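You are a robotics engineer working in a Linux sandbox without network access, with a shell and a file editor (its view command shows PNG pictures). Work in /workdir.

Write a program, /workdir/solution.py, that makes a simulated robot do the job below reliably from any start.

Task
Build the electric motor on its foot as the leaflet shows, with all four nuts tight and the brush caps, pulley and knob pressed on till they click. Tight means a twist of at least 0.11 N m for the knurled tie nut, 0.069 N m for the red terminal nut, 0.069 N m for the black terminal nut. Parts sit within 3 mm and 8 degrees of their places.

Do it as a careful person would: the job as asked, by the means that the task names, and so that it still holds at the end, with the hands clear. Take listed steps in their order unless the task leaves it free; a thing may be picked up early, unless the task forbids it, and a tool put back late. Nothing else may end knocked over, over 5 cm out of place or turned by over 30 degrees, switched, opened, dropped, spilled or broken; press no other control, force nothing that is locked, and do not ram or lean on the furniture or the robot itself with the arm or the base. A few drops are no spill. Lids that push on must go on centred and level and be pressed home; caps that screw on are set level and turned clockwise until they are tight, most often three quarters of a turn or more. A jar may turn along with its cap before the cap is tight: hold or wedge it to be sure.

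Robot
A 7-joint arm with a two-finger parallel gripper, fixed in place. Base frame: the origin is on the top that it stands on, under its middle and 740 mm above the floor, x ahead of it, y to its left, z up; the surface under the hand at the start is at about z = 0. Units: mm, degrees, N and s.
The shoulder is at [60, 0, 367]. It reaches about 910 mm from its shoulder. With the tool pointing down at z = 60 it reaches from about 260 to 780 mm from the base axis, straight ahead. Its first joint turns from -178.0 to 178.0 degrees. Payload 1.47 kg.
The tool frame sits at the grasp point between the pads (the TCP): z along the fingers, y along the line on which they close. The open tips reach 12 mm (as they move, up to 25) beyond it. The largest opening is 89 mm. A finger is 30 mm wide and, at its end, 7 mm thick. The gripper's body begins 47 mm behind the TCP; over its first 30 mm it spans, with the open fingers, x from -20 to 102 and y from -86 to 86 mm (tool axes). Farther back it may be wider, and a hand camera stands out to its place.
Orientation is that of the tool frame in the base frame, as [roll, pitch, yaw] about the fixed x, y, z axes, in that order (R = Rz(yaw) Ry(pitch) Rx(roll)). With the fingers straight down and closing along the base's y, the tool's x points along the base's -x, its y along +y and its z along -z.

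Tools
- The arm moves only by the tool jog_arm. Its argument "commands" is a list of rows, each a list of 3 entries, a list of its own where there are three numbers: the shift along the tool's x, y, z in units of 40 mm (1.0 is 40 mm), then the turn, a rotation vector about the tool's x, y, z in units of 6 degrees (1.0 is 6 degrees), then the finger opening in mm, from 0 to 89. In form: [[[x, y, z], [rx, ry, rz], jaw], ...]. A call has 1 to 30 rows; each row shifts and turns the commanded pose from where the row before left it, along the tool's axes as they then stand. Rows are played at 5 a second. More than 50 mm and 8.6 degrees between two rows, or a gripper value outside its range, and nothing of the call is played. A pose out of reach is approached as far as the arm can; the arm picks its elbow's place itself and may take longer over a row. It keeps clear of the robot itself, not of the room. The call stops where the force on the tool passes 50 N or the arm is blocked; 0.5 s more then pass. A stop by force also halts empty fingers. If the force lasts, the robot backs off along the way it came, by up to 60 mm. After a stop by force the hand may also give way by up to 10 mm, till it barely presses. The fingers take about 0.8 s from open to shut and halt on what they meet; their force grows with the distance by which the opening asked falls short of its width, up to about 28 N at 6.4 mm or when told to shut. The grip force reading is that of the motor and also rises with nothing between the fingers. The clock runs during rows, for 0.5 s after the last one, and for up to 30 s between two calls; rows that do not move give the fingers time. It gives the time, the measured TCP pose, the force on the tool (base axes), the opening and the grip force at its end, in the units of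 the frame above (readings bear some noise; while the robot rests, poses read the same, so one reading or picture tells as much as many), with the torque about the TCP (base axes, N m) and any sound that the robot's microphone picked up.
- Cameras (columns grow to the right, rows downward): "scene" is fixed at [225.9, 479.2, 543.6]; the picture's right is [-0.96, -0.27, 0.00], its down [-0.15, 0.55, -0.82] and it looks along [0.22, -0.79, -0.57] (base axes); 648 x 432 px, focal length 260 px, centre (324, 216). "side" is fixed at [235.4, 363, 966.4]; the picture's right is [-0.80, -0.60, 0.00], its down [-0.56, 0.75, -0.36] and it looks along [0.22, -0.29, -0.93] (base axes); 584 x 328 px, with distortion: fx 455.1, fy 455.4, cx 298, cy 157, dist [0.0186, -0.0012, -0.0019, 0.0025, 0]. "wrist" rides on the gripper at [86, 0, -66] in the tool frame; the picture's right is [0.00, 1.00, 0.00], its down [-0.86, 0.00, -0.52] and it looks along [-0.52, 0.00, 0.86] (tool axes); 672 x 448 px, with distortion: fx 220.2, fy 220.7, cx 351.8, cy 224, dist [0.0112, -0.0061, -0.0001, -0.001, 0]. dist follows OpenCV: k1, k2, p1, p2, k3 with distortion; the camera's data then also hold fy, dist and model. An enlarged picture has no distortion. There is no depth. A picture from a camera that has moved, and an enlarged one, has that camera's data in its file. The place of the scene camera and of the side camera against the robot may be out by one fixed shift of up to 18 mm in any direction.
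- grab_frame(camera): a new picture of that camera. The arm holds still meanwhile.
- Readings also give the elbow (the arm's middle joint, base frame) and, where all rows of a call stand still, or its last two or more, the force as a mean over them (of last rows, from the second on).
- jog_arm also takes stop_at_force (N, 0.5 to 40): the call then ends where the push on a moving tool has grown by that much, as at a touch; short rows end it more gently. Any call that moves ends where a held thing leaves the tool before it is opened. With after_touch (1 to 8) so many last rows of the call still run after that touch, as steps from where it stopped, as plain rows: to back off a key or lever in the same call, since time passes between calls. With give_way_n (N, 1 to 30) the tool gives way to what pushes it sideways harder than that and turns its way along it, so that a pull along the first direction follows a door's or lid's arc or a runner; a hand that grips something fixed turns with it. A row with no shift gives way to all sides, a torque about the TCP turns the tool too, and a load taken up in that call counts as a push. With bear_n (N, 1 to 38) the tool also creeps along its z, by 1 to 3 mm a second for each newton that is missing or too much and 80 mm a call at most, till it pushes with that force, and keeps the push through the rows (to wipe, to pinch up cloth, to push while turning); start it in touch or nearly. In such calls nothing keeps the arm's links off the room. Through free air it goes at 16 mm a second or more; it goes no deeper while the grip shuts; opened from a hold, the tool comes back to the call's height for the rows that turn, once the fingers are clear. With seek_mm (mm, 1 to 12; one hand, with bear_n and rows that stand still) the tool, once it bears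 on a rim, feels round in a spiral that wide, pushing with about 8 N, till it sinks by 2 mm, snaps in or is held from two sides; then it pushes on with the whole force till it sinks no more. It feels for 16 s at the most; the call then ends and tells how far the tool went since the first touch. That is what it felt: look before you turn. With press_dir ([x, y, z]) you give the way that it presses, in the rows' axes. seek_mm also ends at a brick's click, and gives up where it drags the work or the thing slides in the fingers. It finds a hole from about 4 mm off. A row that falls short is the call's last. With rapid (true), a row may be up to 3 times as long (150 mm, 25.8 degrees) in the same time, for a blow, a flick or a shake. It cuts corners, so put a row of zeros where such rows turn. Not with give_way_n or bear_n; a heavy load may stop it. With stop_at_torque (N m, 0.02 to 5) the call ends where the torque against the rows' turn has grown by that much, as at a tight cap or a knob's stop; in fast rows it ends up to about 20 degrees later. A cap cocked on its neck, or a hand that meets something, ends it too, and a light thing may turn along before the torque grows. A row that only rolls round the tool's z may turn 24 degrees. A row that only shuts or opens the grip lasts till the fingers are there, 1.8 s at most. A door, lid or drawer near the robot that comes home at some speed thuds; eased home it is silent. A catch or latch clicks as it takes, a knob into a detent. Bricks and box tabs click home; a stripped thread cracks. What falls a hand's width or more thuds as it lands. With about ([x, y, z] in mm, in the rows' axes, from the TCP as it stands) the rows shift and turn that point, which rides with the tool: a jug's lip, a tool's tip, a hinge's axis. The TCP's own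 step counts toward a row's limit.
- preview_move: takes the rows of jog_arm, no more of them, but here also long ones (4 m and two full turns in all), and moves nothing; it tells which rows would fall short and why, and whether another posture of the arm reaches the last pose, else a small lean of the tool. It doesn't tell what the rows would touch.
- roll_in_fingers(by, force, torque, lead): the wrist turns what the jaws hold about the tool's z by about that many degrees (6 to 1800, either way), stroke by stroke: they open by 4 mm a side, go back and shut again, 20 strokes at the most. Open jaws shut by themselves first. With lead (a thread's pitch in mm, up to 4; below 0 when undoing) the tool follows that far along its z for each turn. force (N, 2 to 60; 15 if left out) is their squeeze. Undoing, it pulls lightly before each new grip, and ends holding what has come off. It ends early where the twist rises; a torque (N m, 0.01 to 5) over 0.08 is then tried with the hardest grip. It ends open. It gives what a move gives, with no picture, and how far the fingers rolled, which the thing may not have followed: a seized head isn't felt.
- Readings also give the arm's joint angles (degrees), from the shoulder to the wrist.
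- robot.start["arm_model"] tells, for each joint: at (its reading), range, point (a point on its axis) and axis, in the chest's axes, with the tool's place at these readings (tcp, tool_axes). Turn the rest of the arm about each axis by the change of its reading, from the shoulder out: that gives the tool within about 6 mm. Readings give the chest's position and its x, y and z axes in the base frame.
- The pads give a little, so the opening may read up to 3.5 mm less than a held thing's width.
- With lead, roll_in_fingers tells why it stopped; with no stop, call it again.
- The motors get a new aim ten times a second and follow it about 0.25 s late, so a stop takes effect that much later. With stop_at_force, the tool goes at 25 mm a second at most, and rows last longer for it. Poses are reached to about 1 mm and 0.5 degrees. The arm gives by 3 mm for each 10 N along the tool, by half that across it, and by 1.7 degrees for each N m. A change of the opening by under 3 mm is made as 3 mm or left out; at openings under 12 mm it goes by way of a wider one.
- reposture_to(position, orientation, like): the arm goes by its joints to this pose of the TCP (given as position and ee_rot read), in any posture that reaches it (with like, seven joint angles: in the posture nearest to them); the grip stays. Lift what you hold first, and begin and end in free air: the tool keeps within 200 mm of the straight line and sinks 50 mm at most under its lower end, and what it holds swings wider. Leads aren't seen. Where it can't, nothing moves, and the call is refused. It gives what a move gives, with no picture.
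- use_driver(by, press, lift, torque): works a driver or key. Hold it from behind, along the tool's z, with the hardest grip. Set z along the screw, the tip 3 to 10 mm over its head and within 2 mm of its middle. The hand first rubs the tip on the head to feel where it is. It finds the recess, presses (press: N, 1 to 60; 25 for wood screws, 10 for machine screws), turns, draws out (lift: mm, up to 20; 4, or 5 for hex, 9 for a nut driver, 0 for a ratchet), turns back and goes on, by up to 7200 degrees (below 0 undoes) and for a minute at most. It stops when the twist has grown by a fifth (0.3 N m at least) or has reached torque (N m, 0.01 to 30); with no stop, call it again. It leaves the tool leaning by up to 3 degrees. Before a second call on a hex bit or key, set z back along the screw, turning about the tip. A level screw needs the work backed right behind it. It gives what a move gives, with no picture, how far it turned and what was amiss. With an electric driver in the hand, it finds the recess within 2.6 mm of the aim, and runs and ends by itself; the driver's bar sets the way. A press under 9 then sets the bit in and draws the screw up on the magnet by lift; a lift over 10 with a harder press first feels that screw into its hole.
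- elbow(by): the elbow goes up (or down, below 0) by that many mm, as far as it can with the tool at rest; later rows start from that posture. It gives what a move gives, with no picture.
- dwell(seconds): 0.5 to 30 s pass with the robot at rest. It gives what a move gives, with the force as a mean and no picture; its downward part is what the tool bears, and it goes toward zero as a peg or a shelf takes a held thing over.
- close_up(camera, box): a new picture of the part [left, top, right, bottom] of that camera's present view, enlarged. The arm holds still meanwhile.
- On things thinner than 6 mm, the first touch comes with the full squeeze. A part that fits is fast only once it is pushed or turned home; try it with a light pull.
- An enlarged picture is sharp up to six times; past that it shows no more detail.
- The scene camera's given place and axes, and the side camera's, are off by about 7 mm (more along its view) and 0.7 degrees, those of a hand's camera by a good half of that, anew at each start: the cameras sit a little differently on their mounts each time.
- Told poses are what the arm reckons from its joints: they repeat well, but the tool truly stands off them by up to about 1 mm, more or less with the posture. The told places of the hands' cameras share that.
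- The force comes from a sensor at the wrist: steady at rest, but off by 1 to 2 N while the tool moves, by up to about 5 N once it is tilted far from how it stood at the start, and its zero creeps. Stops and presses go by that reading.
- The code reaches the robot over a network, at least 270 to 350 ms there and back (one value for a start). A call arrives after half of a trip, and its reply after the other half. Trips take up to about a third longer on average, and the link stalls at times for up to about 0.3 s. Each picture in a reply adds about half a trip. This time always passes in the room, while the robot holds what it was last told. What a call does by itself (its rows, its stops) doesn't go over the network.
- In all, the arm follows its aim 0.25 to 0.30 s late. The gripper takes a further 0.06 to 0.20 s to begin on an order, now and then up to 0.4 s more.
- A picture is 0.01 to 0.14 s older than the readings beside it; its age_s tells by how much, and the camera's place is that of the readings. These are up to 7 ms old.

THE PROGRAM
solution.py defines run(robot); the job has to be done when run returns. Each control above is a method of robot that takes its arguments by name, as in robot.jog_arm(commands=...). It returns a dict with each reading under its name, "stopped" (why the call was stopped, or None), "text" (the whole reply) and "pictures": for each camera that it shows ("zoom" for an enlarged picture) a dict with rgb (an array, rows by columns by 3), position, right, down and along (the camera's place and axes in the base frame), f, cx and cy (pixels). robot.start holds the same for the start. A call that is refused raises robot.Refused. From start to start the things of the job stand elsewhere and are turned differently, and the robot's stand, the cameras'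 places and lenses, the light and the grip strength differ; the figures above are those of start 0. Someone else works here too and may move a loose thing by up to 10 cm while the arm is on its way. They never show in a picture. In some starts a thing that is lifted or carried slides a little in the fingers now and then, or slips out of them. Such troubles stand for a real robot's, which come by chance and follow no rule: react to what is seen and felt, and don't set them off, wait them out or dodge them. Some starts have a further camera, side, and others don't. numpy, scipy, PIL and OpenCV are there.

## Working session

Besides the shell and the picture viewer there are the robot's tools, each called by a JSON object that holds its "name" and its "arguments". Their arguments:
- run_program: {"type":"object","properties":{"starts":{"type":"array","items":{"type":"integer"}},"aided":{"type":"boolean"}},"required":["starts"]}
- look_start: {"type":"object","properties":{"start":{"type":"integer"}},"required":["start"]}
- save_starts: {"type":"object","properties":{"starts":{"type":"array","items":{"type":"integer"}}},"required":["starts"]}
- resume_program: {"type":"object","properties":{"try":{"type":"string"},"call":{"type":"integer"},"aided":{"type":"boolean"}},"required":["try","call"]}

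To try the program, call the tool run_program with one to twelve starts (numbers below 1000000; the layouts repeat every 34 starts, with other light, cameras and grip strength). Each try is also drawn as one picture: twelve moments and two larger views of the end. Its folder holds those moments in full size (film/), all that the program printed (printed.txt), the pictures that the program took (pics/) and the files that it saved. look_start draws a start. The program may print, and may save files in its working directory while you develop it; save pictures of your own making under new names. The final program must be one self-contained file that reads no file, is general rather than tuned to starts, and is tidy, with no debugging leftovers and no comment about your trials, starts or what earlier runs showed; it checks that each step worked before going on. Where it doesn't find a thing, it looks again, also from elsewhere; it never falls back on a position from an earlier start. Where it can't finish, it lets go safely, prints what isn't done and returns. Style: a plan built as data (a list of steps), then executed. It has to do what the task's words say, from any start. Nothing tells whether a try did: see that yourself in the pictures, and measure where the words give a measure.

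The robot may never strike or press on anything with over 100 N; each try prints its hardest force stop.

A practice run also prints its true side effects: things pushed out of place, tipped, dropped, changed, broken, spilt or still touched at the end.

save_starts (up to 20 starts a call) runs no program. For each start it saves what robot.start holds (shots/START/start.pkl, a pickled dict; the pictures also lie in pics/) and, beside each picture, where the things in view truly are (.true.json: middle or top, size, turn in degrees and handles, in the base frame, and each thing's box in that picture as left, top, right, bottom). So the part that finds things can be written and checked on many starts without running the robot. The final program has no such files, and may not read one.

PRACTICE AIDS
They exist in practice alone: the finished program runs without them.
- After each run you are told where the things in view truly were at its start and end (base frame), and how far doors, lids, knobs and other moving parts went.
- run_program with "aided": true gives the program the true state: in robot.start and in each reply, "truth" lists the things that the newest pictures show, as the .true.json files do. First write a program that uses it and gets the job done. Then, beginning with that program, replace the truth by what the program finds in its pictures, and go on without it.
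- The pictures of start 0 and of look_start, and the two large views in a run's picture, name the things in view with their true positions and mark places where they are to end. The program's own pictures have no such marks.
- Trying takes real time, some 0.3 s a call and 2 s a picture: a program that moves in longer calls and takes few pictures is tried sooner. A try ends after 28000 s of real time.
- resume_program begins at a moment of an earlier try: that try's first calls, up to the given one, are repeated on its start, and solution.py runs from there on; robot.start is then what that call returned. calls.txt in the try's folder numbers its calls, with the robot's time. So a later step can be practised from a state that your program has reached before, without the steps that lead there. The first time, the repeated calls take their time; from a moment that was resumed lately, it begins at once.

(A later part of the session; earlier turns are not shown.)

{"name": "run_program", "arguments": {"starts": [237,238,239,240,241,242,243,244]}}

```text
start 237: the program ran to its end; ended at 2289 s after 917 calls; force stops 0; side effects: none; picture: runs/070_start237/film.png
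truly, at the start (base frame, mm): steel spacer middle [463.0, 346.0, 6.0], turned 33.0 degrees; brass spacer middle [206.0, -24.0, 8.0], turned -137.0 degrees; steel spacer middle [509.0, 231.0, 6.0], turned 68.0 degrees; brass spacer middle [139.0, 341.0, 8.0], turned -76.0 degrees; field core middle [229.0, 225.0, 9.0], turned 167.0 degrees; field coil middle [49.0, 333.0, 22.0], turned 98.0 degrees; motor armature middle [284.0, 33.0, 43.0], turned -149.0 degrees; brush plate middle [625.0, 269.0, 15.0], turned 0.0 degrees; carbon brush middle [278.0, 318.0, 16.0], turned 37.0 degrees; carbon brush middle [309.0, 341.0, 16.0], turned 37.0 degrees; copper switch wheel middle [379.0, 304.0, 6.0], turned 99.0 degrees; knurled tie nut middle [352.0, 28.0, 5.0], turned 9.0 degrees; knurled tie nut middle [557.0, 329.0, 5.0], turned -53.0 degrees; brush cap middle [586.0, 416.0, 8.0], turned -70.0 degrees; brush cap middle [566.0, 36.0, 8.0], turned 105.0 degrees; teal motor pulley middle [670.0, 124.0, 7.0], turned -167.0 degrees
truly, at the end (base frame, mm): steel spacer middle [443.0, 197.0, 20.0], turned 23.0 degrees; brass spacer middle [358.0, 197.0, 52.0], turned -97.0 degrees; steel spacer middle [358.0, 197.0, 20.0], turned 108.0 degrees; brass spacer middle [442.0, 197.0, 52.0], turned -86.0 degrees; field core middle [400.0, 210.0, 35.0], turned 0.0 degrees; field coil middle [400.0, 238.0, 36.0], turned -180.0 degrees; motor armature middle [400.0, 197.0, 59.0], turned -118.0 degrees; brush plate middle [401.0, 197.0, 65.0], turned 0.0 degrees; copper switch wheel middle [448.0, 145.0, 23.0], turned 29.0 degrees; knurled tie nut middle [358.0, 197.0, 68.0], turned 13.0 degrees; knurled tie nut middle [442.0, 197.0, 68.0], turned -71.0 degrees; brush cap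 middle [401.0, 184.0, 74.0], turned 20.0 degrees; brush cap middle [401.0, 209.0, 75.0], turned -175.0 degrees; teal motor pulley middle [400.0, 197.0, 99.0], turned -147.0 degrees; cream switch knob middle [448.0, 145.0, 36.0], turned -36.0 degrees; red terminal nut middle [342.0, 145.0, 25.0], turned 96.0 degrees
The motor is built.

start 238: the program ran to its end; ended at 2271 s after 928 calls; force stops 0; side effects: none; picture: runs/070_start238/film.png
truly, at the start (base frame, mm): steel spacer middle [511.0, 187.0, 6.0], turned -116.0 degrees; brass spacer middle [315.0, 92.0, 8.0], turned 31.0 degrees; steel spacer middle [393.0, 292.0, 6.0], turned 119.0 degrees; brass spacer middle [784.0, 182.0, 8.0], turned 110.0 degrees; field core middle [627.0, 214.0, 9.0], turned -136.0 degrees; field coil middle [453.0, 221.0, 22.0], turned -155.0 degrees; motor armature middle [602.0, 372.0, 43.0], turned 165.0 degrees; brush plate middle [425.0, -96.0, 15.0], turned -143.0 degrees; copper switch wheel middle [635.0, 82.0, 6.0], turned 75.0 degrees; knurled tie nut middle [515.0, -57.0, 5.0], turned -95.0 degrees; knurled tie nut middle [343.0, -189.0, 5.0], turned -62.0 degrees; brush cap middle [370.0, -12.0, 8.0], turned 119.0 degrees; brush cap middle [151.0, -48.0, 8.0], turned -77.0 degrees; teal motor pulley middle [356.0, 206.0, 7.0], turned 145.0 degrees; cream switch knob middle [388.0, 243.0, 7.0], turned 17.0 degrees; red terminal nut middle [336.0, 53.0, 6.0], turned 26.0 degrees
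truly, at the end (base frame, mm): steel spacer middle [523.0, 103.0, 20.0], turned -156.0 degrees; brass spacer middle [523.0, 103.0, 52.0], turned 22.0 degrees; steel spacer middle [464.0, 43.0, 20.0], turned 79.0 degrees; brass spacer middle [463.0, 43.0, 52.0], turned 130.0 degrees; field core middle [502.0, 64.0, 35.0], turned -135.0 degrees; field coil middle [522.0, 44.0, 36.0], turned 45.0 degrees; motor armature middle [493.0, 73.0, 59.0], turned 134.0 degrees; brush plate middle [493.0, 73.0, 65.0], turned -135.0 degrees; copper switch wheel middle [423.0, 75.0, 23.0], turned 85.0 degrees; knurled tie nut middle [523.0, 102.0, 68.0], turned -99.0 degrees; knurled tie nut middle [463.0, 43.0, 68.0], turned -84.0 degrees; brush cap middle [502.0, 64.0, 75.0], turned 89.0 degrees; brush cap middle [484.0, 82.0, 75.0], turned -117.0 degrees; teal motor pulley middle [493.0, 73.0, 99.0], turned 115.0 degrees; cream switch knob middle [422.0, 76.0, 36.0], turned -3.0 degrees; red terminal nut middle [497.0, 151.0, 25.0], turned -41.0 degrees
The field coil: it is not where it was.
The motor is built.

start 239: the program ran to its end; ended at 2317 s after 908 calls; force stops 0; side effects: none; picture: runs/070_start239/film.png
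truly, at the start (base frame, mm): steel spacer middle [585.0, -324.0, 6.0], turned -114.0 degrees; brass spacer middle [384.0, -284.0, 8.0], turned 133.0 degrees; steel spacer middle [171.0, -52.0, 6.0], turned -8.0 degrees; brass spacer middle [317.0, -285.0, 8.0], turned 41.0 degrees; field core middle [12.0, -242.0, 9.0], turned -54.0 degrees; field coil middle [232.0, -297.0, 22.0], turned -62.0 degrees; motor armature middle [308.0, -223.0, 43.0], turned -175.0 degrees; brush plate middle [625.0, -122.0, 15.0], turned 2.0 degrees; carbon brush middle [201.0, -121.0, 16.0], turned 22.0 degrees; carbon brush middle [236.0, -107.0, 16.0], turned 22.0 degrees; copper switch wheel middle [460.0, -57.0, 6.0], turned -58.0 degrees; knurled tie nut middle [397.0, -63.0, 5.0], turned 41.0 degrees; knurled tie nut middle [623.0, -288.0, 5.0], turned -18.0 degrees; brush cap middle [709.0, -229.0, 8.0], turned 166.0 degrees; brush cap middle [723.0, -102.0, 8.0], turned 39.0 degrees; teal motor pulley middle [640.0, -5.0, 7.0], turned 95.0 degrees
truly, at the end (base frame, mm): steel spacer middle [408.0, -153.0, 20.0], turned -104.0 degrees; brass spacer middle [408.0, -153.0, 52.0], turned 153.0 degrees; steel spacer middle [492.0, -153.0, 20.0], turned -18.0 degrees; brass spacer middle [492.0, -153.0, 52.0], turned 71.0 degrees; field core middle [450.0, -140.0, 35.0], turned 0.0 degrees; field coil middle [450.0, -112.0, 36.0], turned 180.0 degrees; motor armature middle [450.0, -153.0, 59.0], turned -155.0 degrees; brush plate middle [450.0, -154.0, 65.0], turned 0.0 degrees; copper switch wheel middle [498.0, -205.0, 23.0], turned -158.0 degrees; knurled tie nut middle [408.0, -153.0, 68.0], turned 95.0 degrees; knurled tie nut middle [492.0, -153.0, 68.0], turned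 -28.0 degrees; brush cap middle [450.0, -141.0, 74.0], turned 107.0 degrees; brush cap middle [451.0, -167.0, 75.0], turned -31.0 degrees; teal motor pulley middle [450.0, -153.0, 99.0], turned 95.0 degrees; cream switch knob middle [498.0, -205.0, 36.0], turned 66.0 degrees; red terminal nut middle [392.0, -205.0, 25.0], turned -178.0 degrees
The motor is built.

start 240: the program ran to its end; ended at 2280 s after 911 calls; force stops 0; side effects: none; picture: runs/070_start240/film.png
truly, at the start (base frame, mm): steel spacer middle [447.0, -184.0, 6.0], turned 116.0 degrees; brass spacer middle [481.0, -41.0, 8.0], turned 37.0 degrees; steel spacer middle [405.0, 184.0, 6.0], turned -145.0 degrees; brass spacer middle [611.0, -248.0, 8.0], turned -89.0 degrees; field core middle [584.0, 10.0, 9.0], turned 42.0 degrees; field coil middle [390.0, -144.0, 22.0], turned 152.0 degrees; motor armature middle [378.0, 21.0, 43.0], turned -22.0 degrees; brush plate middle [746.0, -277.0, 15.0], turned -31.0 degrees; carbon brush middle [495.0, 117.0, 16.0], turned -47.0 degrees; carbon brush middle [521.0, 89.0, 16.0], turned -47.0 degrees; copper switch wheel middle [633.0, -94.0, 6.0], turned -168.0 degrees; knurled tie nut middle [706.0, -355.0, 5.0], turned 130.0 degrees; knurled tie nut middle [431.0, -397.0, 5.0], turned 66.0 degrees; brush cap middle [705.0, -195.0, 8.0], turned 116.0 degrees; brush cap middle [800.0, -171.0, 8.0], turned 125.0 degrees; teal motor pulley middle [599.0, -423.0, 7.0], turned 77.0 degrees
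truly, at the end (base frame, mm): steel spacer middle [534.0, -114.0, 20.0], turned 136.0 degrees; brass spacer middle [593.0, -174.0, 52.0], turned 46.0 degrees; steel spacer middle [593.0, -173.0, 20.0], turned 175.0 degrees; brass spacer middle [534.0, -114.0, 52.0], turned -69.0 degrees; field core middle [573.0, -134.0, 35.0], turned -45.0 degrees; field coil middle [592.0, -114.0, 36.0], turned 135.0 degrees; motor armature middle [563.0, -144.0, 59.0], turned -43.0 degrees; brush plate middle [563.0, -144.0, 65.0], turned -45.0 degrees; copper switch wheel middle [560.0, -214.0, 23.0], turned 71.0 degrees; knurled tie nut middle [534.0, -114.0, 68.0], turned 94.0 degrees; knurled tie nut middle [593.0, -173.0, 68.0], turned 75.0 degrees; brush cap middle [572.0, -135.0, 74.0], turned 165.0 degrees; brush cap middle [554.0, -153.0, 74.0], turned -173.0 degrees; teal motor pulley middle [563.0, -144.0, 99.0], turned 97.0 degrees; cream switch knob middle [561.0, -214.0, 36.0], turned -125.0 degrees; red terminal nut middle [486.0, -139.0, 25.0], turned -118.0 degrees
The motor is built.

start 241: the program ran to its end; ended at 2276 s after 904 calls; force stops 0; side effects: none; picture: runs/070_start241/film.png
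truly, at the start (base frame, mm): steel spacer middle [234.0, 556.0, 6.0], turned 174.0 degrees; brass spacer middle [456.0, 718.0, 8.0], turned -60.0 degrees; steel spacer middle [173.0, 392.0, 6.0], turned -1.0 degrees; brass spacer middle [408.0, 629.0, 8.0], turned 174.0 degrees; field core middle [90.0, 592.0, 9.0], turned -177.0 degrees; field coil middle [69.0, 431.0, 22.0], turned -177.0 degrees; motor armature middle [391.0, 423.0, 43.0], turned -105.0 degrees; brush plate middle [358.0, 212.0, 15.0], turned -87.0 degrees; carbon brush middle [379.0, 563.0, 16.0], turned -68.0 degrees; carbon brush middle [393.0, 528.0, 16.0], turned -68.0 degrees; copper switch wheel middle [378.0, 341.0, 6.0], turned -105.0 degrees; knurled tie nut middle [266.0, 256.0, 5.0], turned -166.0 degrees; knurled tie nut middle [255.0, 304.0, 5.0], turned -179.0 degrees; brush cap middle [359.0, 127.0, 8.0], turned -98.0 degrees; brush cap middle [406.0, 481.0, 8.0], turned -115.0 degrees; teal motor pulley middle [275.0, 548.0, 7.0], turned 8.0 degrees
truly, at the end (base frame, mm): steel spacer middle [297.0, 358.0, 20.0], turned -126.0 degrees; brass spacer middle [297.0, 358.0, 52.0], turned -60.0 degrees; steel spacer middle [297.0, 442.0, 20.0], turned -11.0 degrees; brass spacer middle [297.0, 442.0, 52.0], turned 174.0 degrees; field core middle [310.0, 400.0, 35.0], turned -90.0 degrees; field coil middle [338.0, 400.0, 36.0], turned 90.0 degrees; motor armature middle [297.0, 400.0, 59.0], turned -95.0 degrees; brush plate middle [297.0, 400.0, 65.0], turned -90.0 degrees; copper switch wheel middle [245.0, 352.0, 23.0], turned -74.0 degrees; knurled tie nut middle [297.0, 358.0, 68.0], turned -174.0 degrees; knurled tie nut middle [297.0, 442.0, 68.0], turned 135.0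 degrees; brush cap middle [284.0, 399.0, 75.0], turned -119.0 degrees; brush cap middle [310.0, 400.0, 74.0], turned 149.0 degrees; teal motor pulley middle [297.0, 400.0, 99.0], turned -2.0 degrees; cream switch knob middle [245.0, 352.0, 36.0], turned 175.0 degrees; red terminal nut middle [245.0, 458.0, 25.0], turned 2.0 degrees
The motor is built.

start 242: the program ran to its end; ended at 2235 s after 911 calls; force stops 0; side effects: none; picture: runs/070_start242/film.png
truly, at the start (base frame, mm): steel spacer middle [162.0, 406.0, 6.0], turned 140.0 degrees; brass spacer middle [323.0, 353.0, 8.0], turned 164.0 degrees; steel spacer middle [370.0, 207.0, 6.0], turned 121.0 degrees; brass spacer middle [237.0, 238.0, 8.0], turned 82.0 degrees; field core middle [8.0, 373.0, 9.0], turned 57.0 degrees; field coil middle [257.0, 86.0, 22.0], turned -93.0 degrees; motor armature middle [214.0, 186.0, 43.0], turned 28.0 degrees; brush plate middle [619.0, 273.0, 15.0], turned 24.0 degrees; carbon brush middle [237.0, 353.0, 16.0], turned -37.0 degrees; carbon brush middle [267.0, 330.0, 16.0], turned -37.0 degrees; copper switch wheel middle [607.0, 118.0, 6.0], turned -115.0 degrees; knurled tie nut middle [374.0, 393.0, 5.0], turned 25.0 degrees; knurled tie nut middle [588.0, 195.0, 5.0], turned -73.0 degrees; brush cap middle [398.0, 55.0, 8.0], turned 124.0 degrees; brush cap middle [690.0, 145.0, 8.0], turned -14.0 degrees; teal motor pulley middle [722.0, 381.0, 7.0], turned 179.0 degrees
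truly, at the end (base frame, mm): steel spacer middle [492.0, 296.0, 20.0], turned 130.0 degrees; brass spacer middle [408.0, 296.0, 52.0], turned 154.0 degrees; steel spacer middle [408.0, 297.0, 20.0], turned 91.0 degrees; brass spacer middle [492.0, 296.0, 52.0], turned 62.0 degrees; field core middle [450.0, 310.0, 35.0], turned 0.0 degrees; field coil middle [450.0, 338.0, 36.0], turned 0.0 degrees; motor armature middle [450.0, 297.0, 59.0], turned 19.0 degrees; brush plate middle [450.0, 297.0, 65.0], turned 0.0 degrees; copper switch wheel middle [498.0, 245.0, 23.0], turned -155.0 degrees; knurled tie nut middle [408.0, 297.0, 68.0], turned -88.0 degrees; knurled tie nut middle [492.0, 297.0, 68.0], turned -77.0 degrees; brush cap middle [450.0, 310.0, 74.0], turned -167.0 degrees; brush cap middle [450.0, 284.0, 75.0], turned 45.0 degrees; teal motor pulley middle [450.0, 297.0, 99.0], turned -171.0 degrees; cream switch knob middle [498.0, 245.0, 36.0], turned 171.0 degrees; red terminal nut middle [392.0, 245.0, 25.0], turned -140.0 degrees
The motor is built.

start 243: the program ran to its end; ended at 2330 s after 907 calls; force stops 0; side effects: none; picture: runs/070_start243/film.png
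truly, at the start (base frame, mm): steel spacer middle [630.0, 84.0, 6.0], turned 174.0 degrees; brass spacer middle [402.0, 153.0, 8.0], turned 82.0 degrees; steel spacer middle [565.0, 380.0, 6.0], turned -178.0 degrees; brass spacer middle [629.0, 274.0, 8.0], turned 56.0 degrees; field core middle [536.0, 224.0, 9.0], turned -132.0 degrees; field coil middle [406.0, 273.0, 22.0], turned -6.0 degrees; motor armature middle [653.0, 318.0, 43.0], turned -123.0 degrees; brush plate middle [367.0, -82.0, 15.0], turned -128.0 degrees; copper switch wheel middle [469.0, -123.0, 6.0], turned 9.0 degrees; knurled tie nut middle [277.0, -54.0, 5.0], turned 171.0 degrees; knurled tie nut middle [282.0, -129.0, 5.0], turned -90.0 degrees; brush cap middle [377.0, 58.0, 8.0], turned 166.0 degrees; brush cap middle [166.0, -8.0, 8.0], turned 4.0 degrees; teal motor pulley middle [361.0, 179.0, 7.0], turned -128.0 degrees; cream switch knob middle [616.0, 433.0, 7.0], turned -26.0 degrees; red terminal nut middle [264.0, 27.0, 6.0], turned 1.0 degrees
truly, at the end (base frame, mm): steel spacer middle [523.0, 102.0, 20.0], turned -176.0 degrees; brass spacer middle [522.0, 102.0, 52.0], turned 52.0 degrees; steel spacer middle [463.0, 43.0, 20.0], turned 152.0 degrees; brass spacer middle [463.0, 43.0, 52.0], turned 16.0 degrees; field core middle [502.0, 63.0, 35.0], turned -135.0 degrees; field coil middle [522.0, 44.0, 36.0], turned -135.0 degrees; motor armature middle [493.0, 73.0, 59.0], turned -143.0 degrees; brush plate middle [493.0, 73.0, 65.0], turned -135.0 degrees; copper switch wheel middle [422.0, 76.0, 23.0], turned 39.0 degrees; knurled tie nut middle [523.0, 102.0, 68.0], turned -175.0 degrees; knurled tie nut middle [463.0, 43.0, 68.0], turned -71.0 degrees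; brush cap middle [502.0, 64.0, 74.0], turned 100.0 degrees; brush cap middle [484.0, 82.0, 74.0], turned -36.0 degrees; teal motor pulley middle [493.0, 73.0, 99.0], turned -158.0 degrees; cream switch knob middle [422.0, 76.0, 36.0], turned -45.0 degrees; red terminal nut middle [497.0, 151.0, 25.0], turned 71.0 degrees
The motor is built.

start 244: the program ran to its end; ended at 2380 s after 969 calls; force stops 0; side effects: none; picture: runs/070_start244/film.png
truly, at the start (base frame, mm): steel spacer middle [631.0, 281.0, 6.0], turned 136.0 degrees; brass spacer middle [408.0, 220.0, 8.0], turned -59.0 degrees; steel spacer middle [374.0, 145.0, 6.0], turned -21.0 degrees; brass spacer middle [105.0, 352.0, 8.0], turned -48.0 degrees; field core middle [306.0, 273.0, 9.0], turned -23.0 degrees; field coil middle [174.0, 248.0, 22.0], turned -18.0 degrees; motor armature middle [391.0, 314.0, 37.0], turned 156.0 degrees; brush plate middle [661.0, 376.0, 15.0], turned 8.0 degrees; carbon brush middle [309.0, 410.0, 16.0], turned -2.0 degrees; copper switch wheel middle [478.0, 417.0, 6.0], turned -61.0 degrees; knurled tie nut middle [445.0, 152.0, 5.0], turned -137.0 degrees; knurled tie nut middle [709.0, 63.0, 5.0], turned -146.0 degrees; brush cap middle [697.0, 479.0, 8.0], turned 63.0 degrees; brush cap middle [719.0, 435.0, 8.0], turned 114.0 degrees; teal motor pulley middle [774.0, 242.0, 7.0], turned 43.0 degrees; cream switch knob middle [252.0, 358.0, 7.0], turned 165.0 degrees
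truly, at the end (base frame, mm): steel spacer middle [458.0, 297.0, 20.0], turned 156.0 degrees; brass spacer middle [459.0, 297.0, 52.0], turned -49.0 degrees; steel spacer middle [542.0, 297.0, 20.0], turned -11.0 degrees; brass spacer middle [542.0, 297.0, 52.0], turned -98.0 degrees; field core middle [500.0, 310.0, 35.0], turned 0.0 degrees; field coil middle [500.0, 338.0, 36.0], turned 0.0 degrees; motor armature middle [500.0, 297.0, 59.0], turned -159.0 degrees; brush plate middle [500.0, 296.0, 65.0], turned 180.0 degrees; copper switch wheel middle [549.0, 245.0, 23.0], turned -131.0 degrees; knurled tie nut middle [458.0, 297.0, 68.0], turned -137.0 degrees; knurled tie nut middle [542.0, 297.0, 68.0], turned -139.0 degrees; brush cap middle [500.0, 283.0, 74.0], turned 84.0 degrees; brush cap middle [500.0, 309.0, 74.0], turned 173.0 degrees; teal motor pulley middle [500.0, 297.0, 99.0], turned 54.0 degrees; cream switch knob middle [548.0, 245.0, 36.0], turned -155.0 degrees; red terminal nut middle [442.0, 245.0, 25.0], turned 166.0 degrees
The tie nut: a move ended early (stopped in row 4: the held thing left the tool).
The motor is built.
```

View /workdir/runs/070_start244/film.png

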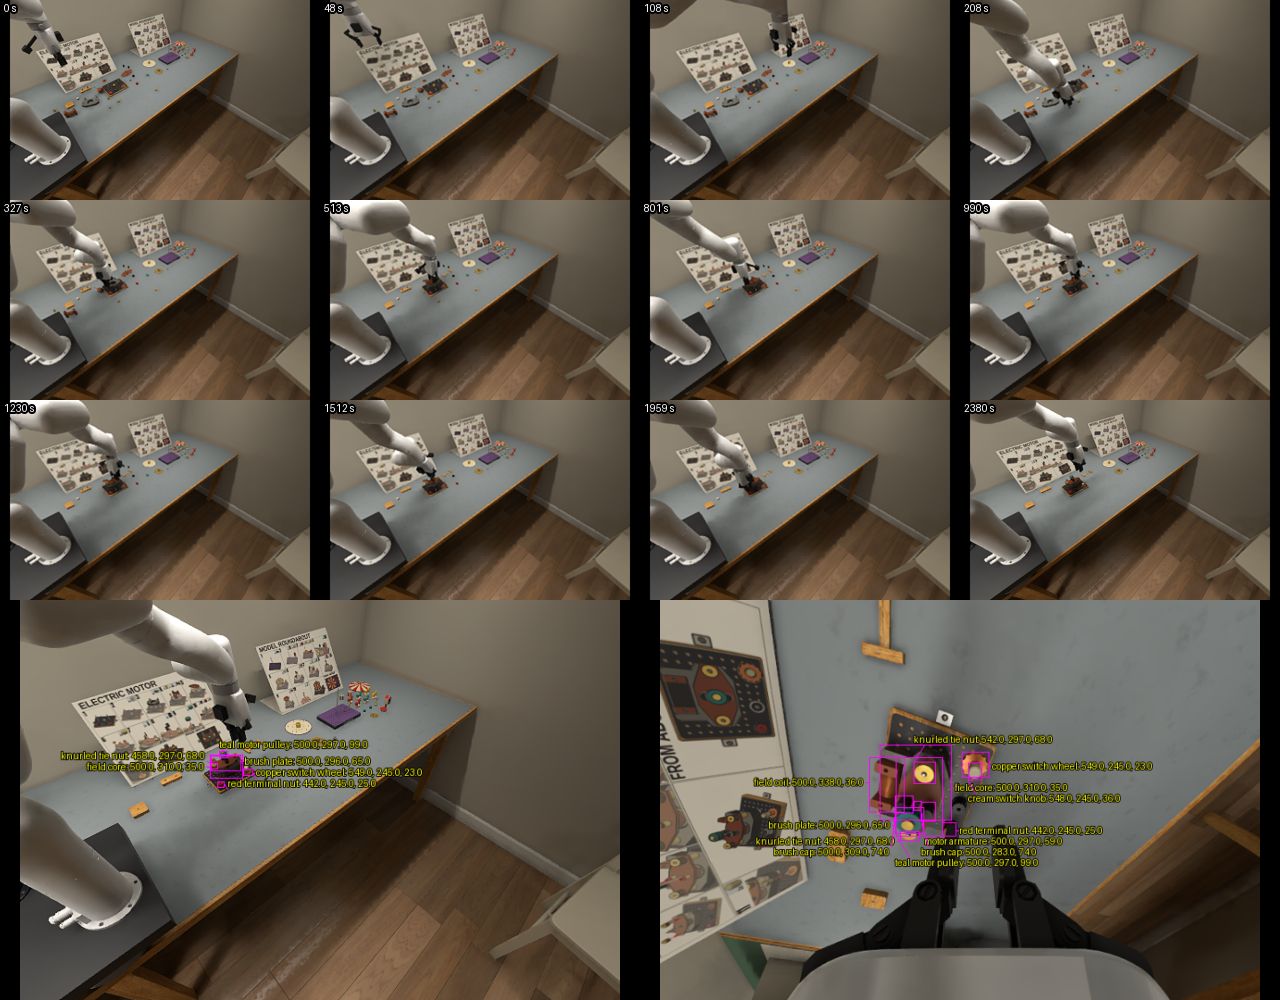

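```bash
cd /workdir; ls runs/070_start244/film
```

```text
00_0s.png
01_48s.png
02_108s.png
03_208s.png
04_327s.png
05_513s.png
06_801s.png
07_990s.png
08_1230s.png
09_1512s.png
10_1959s.png
11_2380s.png
```

{"name": "run_program", "arguments": {"starts": [245,246,247,248,249,250,251,252]}}

```text
start 245: the program ran to its end; ended at 2254 s after 927 calls; force stops 0; side effects: none; picture: runs/071_start245/film.png
truly, at the start (base frame, mm): steel spacer middle [339.0, 88.0, 6.0], turned -139.0 degrees; brass spacer middle [271.0, 70.0, 8.0], turned -113.0 degrees; steel spacer middle [469.0, 404.0, 6.0], turned -139.0 degrees; brass spacer middle [273.0, -31.0, 8.0], turned 59.0 degrees; field core middle [256.0, 283.0, 9.0], turned -6.0 degrees; field coil middle [159.0, 374.0, 22.0], turned 70.0 degrees; motor armature middle [362.0, 40.0, 43.0], turned 21.0 degrees; brush plate middle [624.0, 223.0, 15.0], turned 28.0 degrees; carbon brush middle [257.0, 398.0, 16.0], turned -9.0 degrees; copper switch wheel middle [600.0, 343.0, 6.0], turned -171.0 degrees; knurled tie nut middle [322.0, 198.0, 5.0], turned -56.0 degrees; knurled tie nut middle [309.0, 134.0, 5.0], turned 38.0 degrees; brush cap middle [467.0, 141.0, 8.0], turned -155.0 degrees; brush cap middle [720.0, 304.0, 8.0], turned -176.0 degrees; teal motor pulley middle [698.0, 410.0, 7.0], turned -175.0 degrees; cream switch knob middle [475.0, 360.0, 7.0], turned -172.0 degrees
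truly, at the end (base frame, mm): steel spacer middle [492.0, 247.0, 20.0], turned -69.0 degrees; brass spacer middle [408.0, 246.0, 52.0], turned -91.0 degrees; steel spacer middle [408.0, 246.0, 20.0], turned -39.0 degrees; brass spacer middle [492.0, 246.0, 52.0], turned 99.0 degrees; field core middle [450.0, 259.0, 35.0], turned 0.0 degrees; field coil middle [450.0, 288.0, 36.0], turned 0.0 degrees; motor armature middle [450.0, 247.0, 59.0], turned 41.0 degrees; brush plate middle [450.0, 246.0, 65.0], turned 0.0 degrees; copper switch wheel middle [498.0, 195.0, 23.0], turned 130.0 degrees; knurled tie nut middle [408.0, 247.0, 68.0], turned -73.0 degrees; knurled tie nut middle [492.0, 247.0, 68.0], turned 21.0 degrees; brush cap middle [450.0, 260.0, 75.0], turned -155.0 degrees; brush cap middle [450.0, 233.0, 74.0], turned 75.0 degrees; teal motor pulley middle [450.0, 247.0, 99.0], turned 165.0 degrees; cream switch knob middle [498.0, 195.0, 36.0], turned 168.0 degrees; red terminal nut middle [392.0, 195.0, 25.0], turned -160.0 degrees
The motor is built.

start 246: the program ran to its end; ended at 2297 s after 944 calls; force stops 0; side effects: none; picture: runs/071_start246/film.png
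truly, at the start (base frame, mm): steel spacer middle [444.0, 352.0, 6.0], turned 75.0 degrees; brass spacer middle [399.0, 179.0, 8.0], turned -150.0 degrees; steel spacer middle [139.0, 297.0, 6.0], turned 91.0 degrees; brass spacer middle [377.0, 109.0, 8.0], turned 20.0 degrees; field core middle [318.0, 234.0, 9.0], turned -1.0 degrees; field coil middle [243.0, 68.0, 22.0], turned -102.0 degrees; motor armature middle [273.0, 482.0, 43.0], turned 47.0 degrees; brush plate middle [662.0, 333.0, 15.0], turned 3.0 degrees; carbon brush middle [287.0, 373.0, 16.0], turned 27.0 degrees; copper switch wheel middle [747.0, 202.0, 6.0], turned 22.0 degrees; knurled tie nut middle [731.0, 29.0, 5.0], turned 168.0 degrees; knurled tie nut middle [781.0, 320.0, 5.0], turned -18.0 degrees; brush cap middle [480.0, 160.0, 8.0], turned -151.0 degrees; brush cap middle [558.0, 333.0, 8.0], turned 89.0 degrees; teal motor pulley middle [394.0, 320.0, 7.0], turned 71.0 degrees; cream switch knob middle [416.0, 92.0, 7.0], turned 122.0 degrees
truly, at the end (base frame, mm): steel spacer middle [458.0, 247.0, 20.0], turned 65.0 degrees; brass spacer middle [458.0, 247.0, 52.0], turned -140.0 degrees; steel spacer middle [543.0, 247.0, 20.0], turned 91.0 degrees; brass spacer middle [542.0, 246.0, 52.0], turned 49.0 degrees; field core middle [500.0, 260.0, 35.0], turned 0.0 degrees; field coil middle [500.0, 288.0, 36.0], turned 0.0 degrees; motor armature middle [500.0, 247.0, 59.0], turned 8.0 degrees; brush plate middle [500.0, 246.0, 65.0], turned 180.0 degrees; copper switch wheel middle [548.0, 194.0, 23.0], turned 82.0 degrees; knurled tie nut middle [542.0, 247.0, 68.0], turned -178.0 degrees; knurled tie nut middle [458.0, 247.0, 68.0], turned -24.0 degrees; brush cap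 middle [500.0, 259.0, 75.0], turned 19.0 degrees; brush cap middle [500.0, 233.0, 74.0], turned 100.0 degrees; teal motor pulley middle [500.0, 247.0, 99.0], turned 101.0 degrees; cream switch knob middle [548.0, 195.0, 36.0], turned 132.0 degrees; red terminal nut middle [442.0, 195.0, 25.0], turned 1.0 degrees
The field core: it is not where it was.
The motor is built.

start 247: the program ran to its end; ended at 2300 s after 932 calls; force stops 0; side effects: none; picture: runs/071_start247/film.png
truly, at the start (base frame, mm): steel spacer middle [550.0, 360.0, 6.0], turned 137.0 degrees; brass spacer middle [331.0, 195.0, 8.0], turned -124.0 degrees; steel spacer middle [398.0, 61.0, 6.0], turned -49.0 degrees; brass spacer middle [294.0, 8.0, 8.0], turned 85.0 degrees; field core middle [289.0, 272.0, 9.0], turned -8.0 degrees; field coil middle [430.0, 159.0, 22.0], turned 6.0 degrees; motor armature middle [328.0, 142.0, 43.0], turned 62.0 degrees; brush plate middle [696.0, 273.0, 15.0], turned 28.0 degrees; carbon brush middle [387.0, 399.0, 16.0], turned 9.0 degrees; carbon brush middle [425.0, 405.0, 16.0], turned 9.0 degrees; copper switch wheel middle [642.0, 183.0, 6.0], turned -103.0 degrees; knurled tie nut middle [462.0, 110.0, 5.0], turned -13.0 degrees; knurled tie nut middle [417.0, 316.0, 5.0], turned 143.0 degrees; brush cap middle [482.0, 415.0, 8.0], turned -54.0 degrees; brush cap middle [612.0, 73.0, 8.0], turned 59.0 degrees; teal motor pulley middle [605.0, 290.0, 7.0], turned 32.0 degrees
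truly, at the end (base frame, mm): steel spacer middle [458.0, 247.0, 20.0], turned 128.0 degrees; brass spacer middle [458.0, 247.0, 52.0], turned -153.0 degrees; steel spacer middle [542.0, 247.0, 20.0], turned -28.0 degrees; brass spacer middle [542.0, 247.0, 52.0], turned 115.0 degrees; field core middle [500.0, 260.0, 35.0], turned 0.0 degrees; field coil middle [500.0, 288.0, 36.0], turned 0.0 degrees; motor armature middle [500.0, 247.0, 59.0], turned 63.0 degrees; brush plate middle [500.0, 247.0, 65.0], turned 0.0 degrees; copper switch wheel middle [548.0, 195.0, 23.0], turned -153.0 degrees; knurled tie nut middle [542.0, 247.0, 68.0], turned -23.0 degrees; knurled tie nut middle [458.0, 247.0, 68.0], turned 35.0 degrees; brush cap middle [500.0, 260.0, 74.0], turned 67.0 degrees; brush cap middle [500.0, 234.0, 74.0], turned -171.0 degrees; teal motor pulley middle [500.0, 247.0, 99.0], turned 62.0 degrees; cream switch knob middle [548.0, 195.0, 36.0], turned 76.0 degrees; red terminal nut middle [442.0, 195.0, 25.0], turned -174.0 degrees
The black nut: it is not where it was.
The motor is built.

start 248: the program ran to its end; ended at 2834 s after 1217 calls; force stops 0; side effects: none; picture: runs/071_start248/film.png
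truly, at the start (base frame, mm): steel spacer middle [455.0, 177.0, 6.0], turned -92.0 degrees; brass spacer middle [421.0, -54.0, 8.0], turned 120.0 degrees; steel spacer middle [389.0, 250.0, 6.0], turned 76.0 degrees; brass spacer middle [544.0, 271.0, 8.0], turned 132.0 degrees; field core middle [337.0, 174.0, 9.0], turned 39.0 degrees; field coil middle [491.0, 411.0, 22.0], turned 161.0 degrees; motor armature middle [435.0, 277.0, 43.0], turned -106.0 degrees; brush plate middle [311.0, 2.0, 15.0], turned -140.0 degrees; carbon brush middle [673.0, 225.0, 16.0], turned -153.0 degrees; carbon brush middle [639.0, 208.0, 16.0], turned -153.0 degrees; copper switch wheel middle [313.0, -105.0, 6.0], turned 143.0 degrees; knurled tie nut middle [549.0, 14.0, 5.0], turned -12.0 degrees; knurled tie nut middle [379.0, -201.0, 5.0], turned -60.0 degrees; brush cap middle [371.0, -62.0, 8.0], turned -32.0 degrees; brush cap middle [633.0, 97.0, 8.0], turned 42.0 degrees; teal motor pulley middle [295.0, 75.0, 7.0], turned 27.0 degrees
truly, at the end (base frame, mm): steel spacer middle [523.0, 103.0, 20.0], turned -32.0 degrees; brass spacer middle [523.0, 103.0, 52.0], turned 142.0 degrees; steel spacer middle [463.0, 43.0, 20.0], turned 46.0 degrees; brass spacer middle [463.0, 43.0, 52.0], turned 109.0 degrees; field core middle [502.0, 64.0, 35.0], turned -135.0 degrees; field coil middle [522.0, 43.0, 36.0], turned 45.0 degrees; motor armature middle [493.0, 73.0, 59.0], turned -138.0 degrees; brush plate middle [493.0, 73.0, 65.0], turned -135.0 degrees; copper switch wheel middle [422.0, 76.0, 23.0], turned -176.0 degrees; knurled tie nut middle [523.0, 102.0, 68.0], turned 35.0 degrees; knurled tie nut middle [463.0, 43.0, 68.0], turned -38.0 degrees; brush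 cap middle [484.0, 82.0, 74.0], turned -52.0 degrees; brush cap middle [502.0, 64.0, 74.0], turned 3.0 degrees; teal motor pulley middle [493.0, 73.0, 99.0], turned 17.0 degrees; cream switch knob middle [422.0, 76.0, 36.0], turned -107.0 degrees; red terminal nut middle [497.0, 151.0, 25.0], turned 159.0 degrees
The brass spacer: a move ended early (stopped in row 4: the held thing left the tool).
The field coil: a move ended early (stopped in row 4: the held thing left the tool).
The carbon brush: a move ended early (the held thing left the tool).
The carbon brush: a move ended early (stopped in row 5: the held thing left the tool).
The switch wheel: a move ended early (stopped in row 4: the held thing left the tool).
The motor is built.

start 249: the program ran to its end; ended at 2341 s after 929 calls; force stops 0; side effects: none; picture: runs/071_start249/film.png
truly, at the start (base frame, mm): steel spacer middle [259.0, 315.0, 6.0], turned -150.0 degrees; brass spacer middle [220.0, 274.0, 8.0], turned 68.0 degrees; steel spacer middle [366.0, 264.0, 6.0], turned -91.0 degrees; brass spacer middle [231.0, 58.0, 8.0], turned 88.0 degrees; field core middle [471.0, 418.0, 9.0], turned -12.0 degrees; field coil middle [445.0, 161.0, 22.0], turned -59.0 degrees; motor armature middle [317.0, 289.0, 43.0], turned -162.0 degrees; brush plate middle [695.0, 366.0, 15.0], turned -12.0 degrees; copper switch wheel middle [537.0, 197.0, 6.0], turned -67.0 degrees; knurled tie nut middle [600.0, 371.0, 5.0], turned -146.0 degrees; knurled tie nut middle [686.0, 197.0, 5.0], turned 157.0 degrees; brush cap middle [368.0, 220.0, 8.0], turned 174.0 degrees; brush cap middle [647.0, 47.0, 8.0], turned -92.0 degrees; teal motor pulley middle [598.0, 444.0, 7.0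], turned -175.0 degrees; cream switch knob middle [250.0, 463.0, 7.0], turned -172.0 degrees; red terminal nut middle [619.0, 204.0, 6.0], turned 149.0 degrees
truly, at the end (base frame, mm): steel spacer middle [543.0, 297.0, 20.0], turned -141.0 degrees; brass spacer middle [458.0, 297.0, 52.0], turned 48.0 degrees; steel spacer middle [458.0, 297.0, 20.0], turned -61.0 degrees; brass spacer middle [542.0, 296.0, 52.0], turned 100.0 degrees; field core middle [500.0, 310.0, 35.0], turned 0.0 degrees; field coil middle [500.0, 338.0, 36.0], turned 0.0 degrees; motor armature middle [500.0, 297.0, 59.0], turned 176.0 degrees; brush plate middle [500.0, 296.0, 65.0], turned 180.0 degrees; copper switch wheel middle [548.0, 245.0, 23.0], turned -176.0 degrees; knurled tie nut middle [458.0, 297.0, 68.0], turned -152.0 degrees; knurled tie nut middle [542.0, 297.0, 68.0], turned 150.0 degrees; brush cap middle [500.0, 309.0, 74.0], turned -137.0 degrees; brush cap middle [501.0, 284.0, 75.0], turned -3.0 degrees; teal motor pulley middle [500.0, 297.0, 99.0], turned 175.0 degrees; cream switch knob middle [548.0, 245.0, 36.0], turned -112.0 degrees; red terminal nut middle [442.0, 245.0, 25.0], turned 162.0 degrees
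The motor is built.

start 250: the program ran to its end; ended at 2394 s after 950 calls; force stops 0; side effects: none; picture: runs/071_start250/film.png
truly, at the start (base frame, mm): steel spacer middle [502.0, -39.0, 6.0], turned 86.0 degrees; brass spacer middle [529.0, 9.0, 8.0], turned 81.0 degrees; steel spacer middle [262.0, 38.0, 6.0], turned 107.0 degrees; brass spacer middle [584.0, -28.0, 8.0], turned 1.0 degrees; field core middle [376.0, -37.0, 9.0], turned 136.0 degrees; field coil middle [235.0, -235.0, 22.0], turned 155.0 degrees; motor armature middle [343.0, 171.0, 43.0], turned -44.0 degrees; brush plate middle [625.0, -186.0, 15.0], turned -81.0 degrees; carbon brush middle [460.0, 75.0, 16.0], turned -36.0 degrees; carbon brush middle [491.0, 53.0, 16.0], turned -36.0 degrees; copper switch wheel middle [325.0, -155.0, 6.0], turned 1.0 degrees; knurled tie nut middle [333.0, -339.0, 5.0], turned -24.0 degrees; knurled tie nut middle [745.0, -268.0, 5.0], turned -6.0 degrees; brush cap middle [534.0, -67.0, 8.0], turned 18.0 degrees; brush cap middle [644.0, -92.0, 8.0], turned -164.0 degrees; teal motor pulley middle [499.0, -265.0, 7.0], turned -119.0 degrees
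truly, at the end (base frame, mm): steel spacer middle [463.0, -113.0, 20.0], turned -5.0 degrees; brass spacer middle [522.0, -173.0, 52.0], turned 51.0 degrees; steel spacer middle [522.0, -173.0, 20.0], turned 67.0 degrees; brass spacer middle [463.0, -114.0, 52.0], turned 0.0 degrees; field core middle [502.0, -135.0, 35.0], turned -45.0 degrees; field coil middle [522.0, -115.0, 36.0], turned -45.0 degrees; motor armature middle [493.0, -143.0, 59.0], turned -94.0 degrees; brush plate middle [493.0, -144.0, 65.0], turned 135.0 degrees; copper switch wheel middle [490.0, -215.0, 23.0], turned -39.0 degrees; knurled tie nut middle [463.0, -114.0, 68.0], turned 1.0 degrees; knurled tie nut middle [523.0, -173.0, 68.0], turned -27.0 degrees; brush cap middle [502.0, -135.0, 74.0], turned 7.0 degrees; brush cap middle [484.0, -153.0, 75.0], turned -124.0 degrees; teal motor pulley middle [493.0, -143.0, 99.0], turned -95.0 degrees; cream switch knob middle [490.0, -214.0, 36.0], turned -62.0 degrees; red terminal nut middle [415.0, -139.0, 25.0], turned 4.0 degrees
The pulley: it is not where it was.
The motor is built.

start 251: the program ran to its end; ended at 2304 s after 927 calls; force stops 0; side effects: none; picture: runs/071_start251/film.png
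truly, at the start (base frame, mm): steel spacer middle [35.0, 361.0, 6.0], turned -118.0 degrees; brass spacer middle [125.0, 471.0, 8.0], turned 139.0 degrees; steel spacer middle [99.0, 376.0, 6.0], turned -18.0 degrees; brass spacer middle [208.0, 67.0, 8.0], turned 26.0 degrees; field core middle [321.0, 370.0, 9.0], turned 180.0 degrees; field coil middle [223.0, 264.0, 22.0], turned -50.0 degrees; motor armature middle [211.0, 156.0, 43.0], turned 3.0 degrees; brush plate middle [535.0, 349.0, 15.0], turned 25.0 degrees; carbon brush middle [175.0, 377.0, 16.0], turned -26.0 degrees; carbon brush middle [209.0, 360.0, 16.0], turned -26.0 degrees; copper switch wheel middle [563.0, -18.0, 6.0], turned -110.0 degrees; knurled tie nut middle [544.0, 203.0, 5.0], turned 2.0 degrees; knurled tie nut middle [513.0, 91.0, 5.0], turned -90.0 degrees; brush cap middle [401.0, 103.0, 8.0], turned 41.0 degrees; brush cap middle [565.0, 154.0, 8.0], turned -146.0 degrees; teal motor pulley middle [407.0, 414.0, 7.0], turned 78.0 degrees
truly, at the end (base frame, mm): brass spacer middle [442.0, 247.0, 52.0], turned 9.0 degrees; steel spacer middle [359.0, 247.0, 20.0], turned -58.0 degrees; brass spacer middle [358.0, 247.0, 52.0], turned 28.0 degrees; field core middle [400.0, 260.0, 35.0], turned 0.0 degrees; field coil middle [400.0, 288.0, 36.0], turned 0.0 degrees; motor armature middle [400.0, 247.0, 59.0], turned -7.0 degrees; brush plate middle [400.0, 246.0, 65.0], turned 0.0 degrees; copper switch wheel middle [448.0, 195.0, 23.0], turned -139.0 degrees; knurled tie nut middle [358.0, 247.0, 68.0], turned 5.0 degrees; knurled tie nut middle [442.0, 247.0, 68.0], turned -93.0 degrees; brush cap middle [401.0, 259.0, 75.0], turned 101.0 degrees; brush cap middle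 [400.0, 233.0, 74.0], turned -86.0 degrees; teal motor pulley middle [400.0, 247.0, 99.0], turned 168.0 degrees; cream switch knob middle [448.0, 195.0, 36.0], turned -152.0 degrees; red terminal nut middle [342.0, 195.0, 25.0], turned -16.0 degrees; black terminal nut middle [386.0, 195.0, 25.0], turned -99.0 degrees
The brass spacer: it is not where it was.
The motor is built.

start 252: the program ran to its end; ended at 2412 s after 954 calls; force stops 0; side effects: none; picture: runs/071_start252/film.png
truly, at the start (base frame, mm): steel spacer middle [403.0, 373.0, 6.0], turned 171.0 degrees; brass spacer middle [101.0, 403.0, 8.0], turned -40.0 degrees; steel spacer middle [561.0, 192.0, 6.0], turned -175.0 degrees; brass spacer middle [380.0, 157.0, 8.0], turned 79.0 degrees; field core middle [299.0, 325.0, 9.0], turned -155.0 degrees; field coil middle [52.0, 274.0, 22.0], turned 140.0 degrees; motor armature middle [112.0, 465.0, 43.0], turned -139.0 degrees; brush plate middle [675.0, 294.0, 15.0], turned -8.0 degrees; copper switch wheel middle [686.0, 46.0, 6.0], turned 169.0 degrees; knurled tie nut middle [647.0, 408.0, 5.0], turned -179.0 degrees; knurled tie nut middle [558.0, 450.0, 5.0], turned -106.0 degrees; brush cap middle [558.0, 88.0, 8.0], turned 175.0 degrees; brush cap middle [624.0, 196.0, 8.0], turned -159.0 degrees; teal motor pulley middle [436.0, 106.0, 7.0], turned -78.0 degrees; cream switch knob middle [326.0, 110.0, 7.0], turned -54.0 degrees; red terminal nut middle [696.0, 127.0, 6.0], turned -135.0 degrees
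truly, at the end (base frame, mm): steel spacer middle [409.0, 297.0, 20.0], turned 175.0 degrees; brass spacer middle [493.0, 297.0, 52.0], turned -91.0 degrees; steel spacer middle [493.0, 297.0, 20.0], turned -165.0 degrees; brass spacer middle [408.0, 297.0, 52.0], turned 89.0 degrees; field core middle [451.0, 310.0, 35.0], turned 0.0 degrees; field coil middle [450.0, 338.0, 36.0], turned -179.0 degrees; motor armature middle [450.0, 297.0, 59.0], turned -179.0 degrees; brush plate middle [450.0, 297.0, 65.0], turned 0.0 degrees; copper switch wheel middle [498.0, 245.0, 23.0], turned 139.0 degrees; knurled tie nut middle [492.0, 297.0, 68.0], turned 142.0 degrees; knurled tie nut middle [408.0, 297.0, 68.0], turned -25.0 degrees; brush cap middle [450.0, 284.0, 74.0], turned -114.0 degrees; brush cap middle [451.0, 309.0, 75.0], turned -109.0 degrees; teal motor pulley middle [450.0, 297.0, 99.0], turned -58.0 degrees; cream switch knob middle [498.0, 245.0, 36.0], turned -55.0 degrees; red terminal nut middle [392.0, 245.0, 25.0], turned -62.0 degrees
The steel spacer: it is not where it was.
The motor is built.
```

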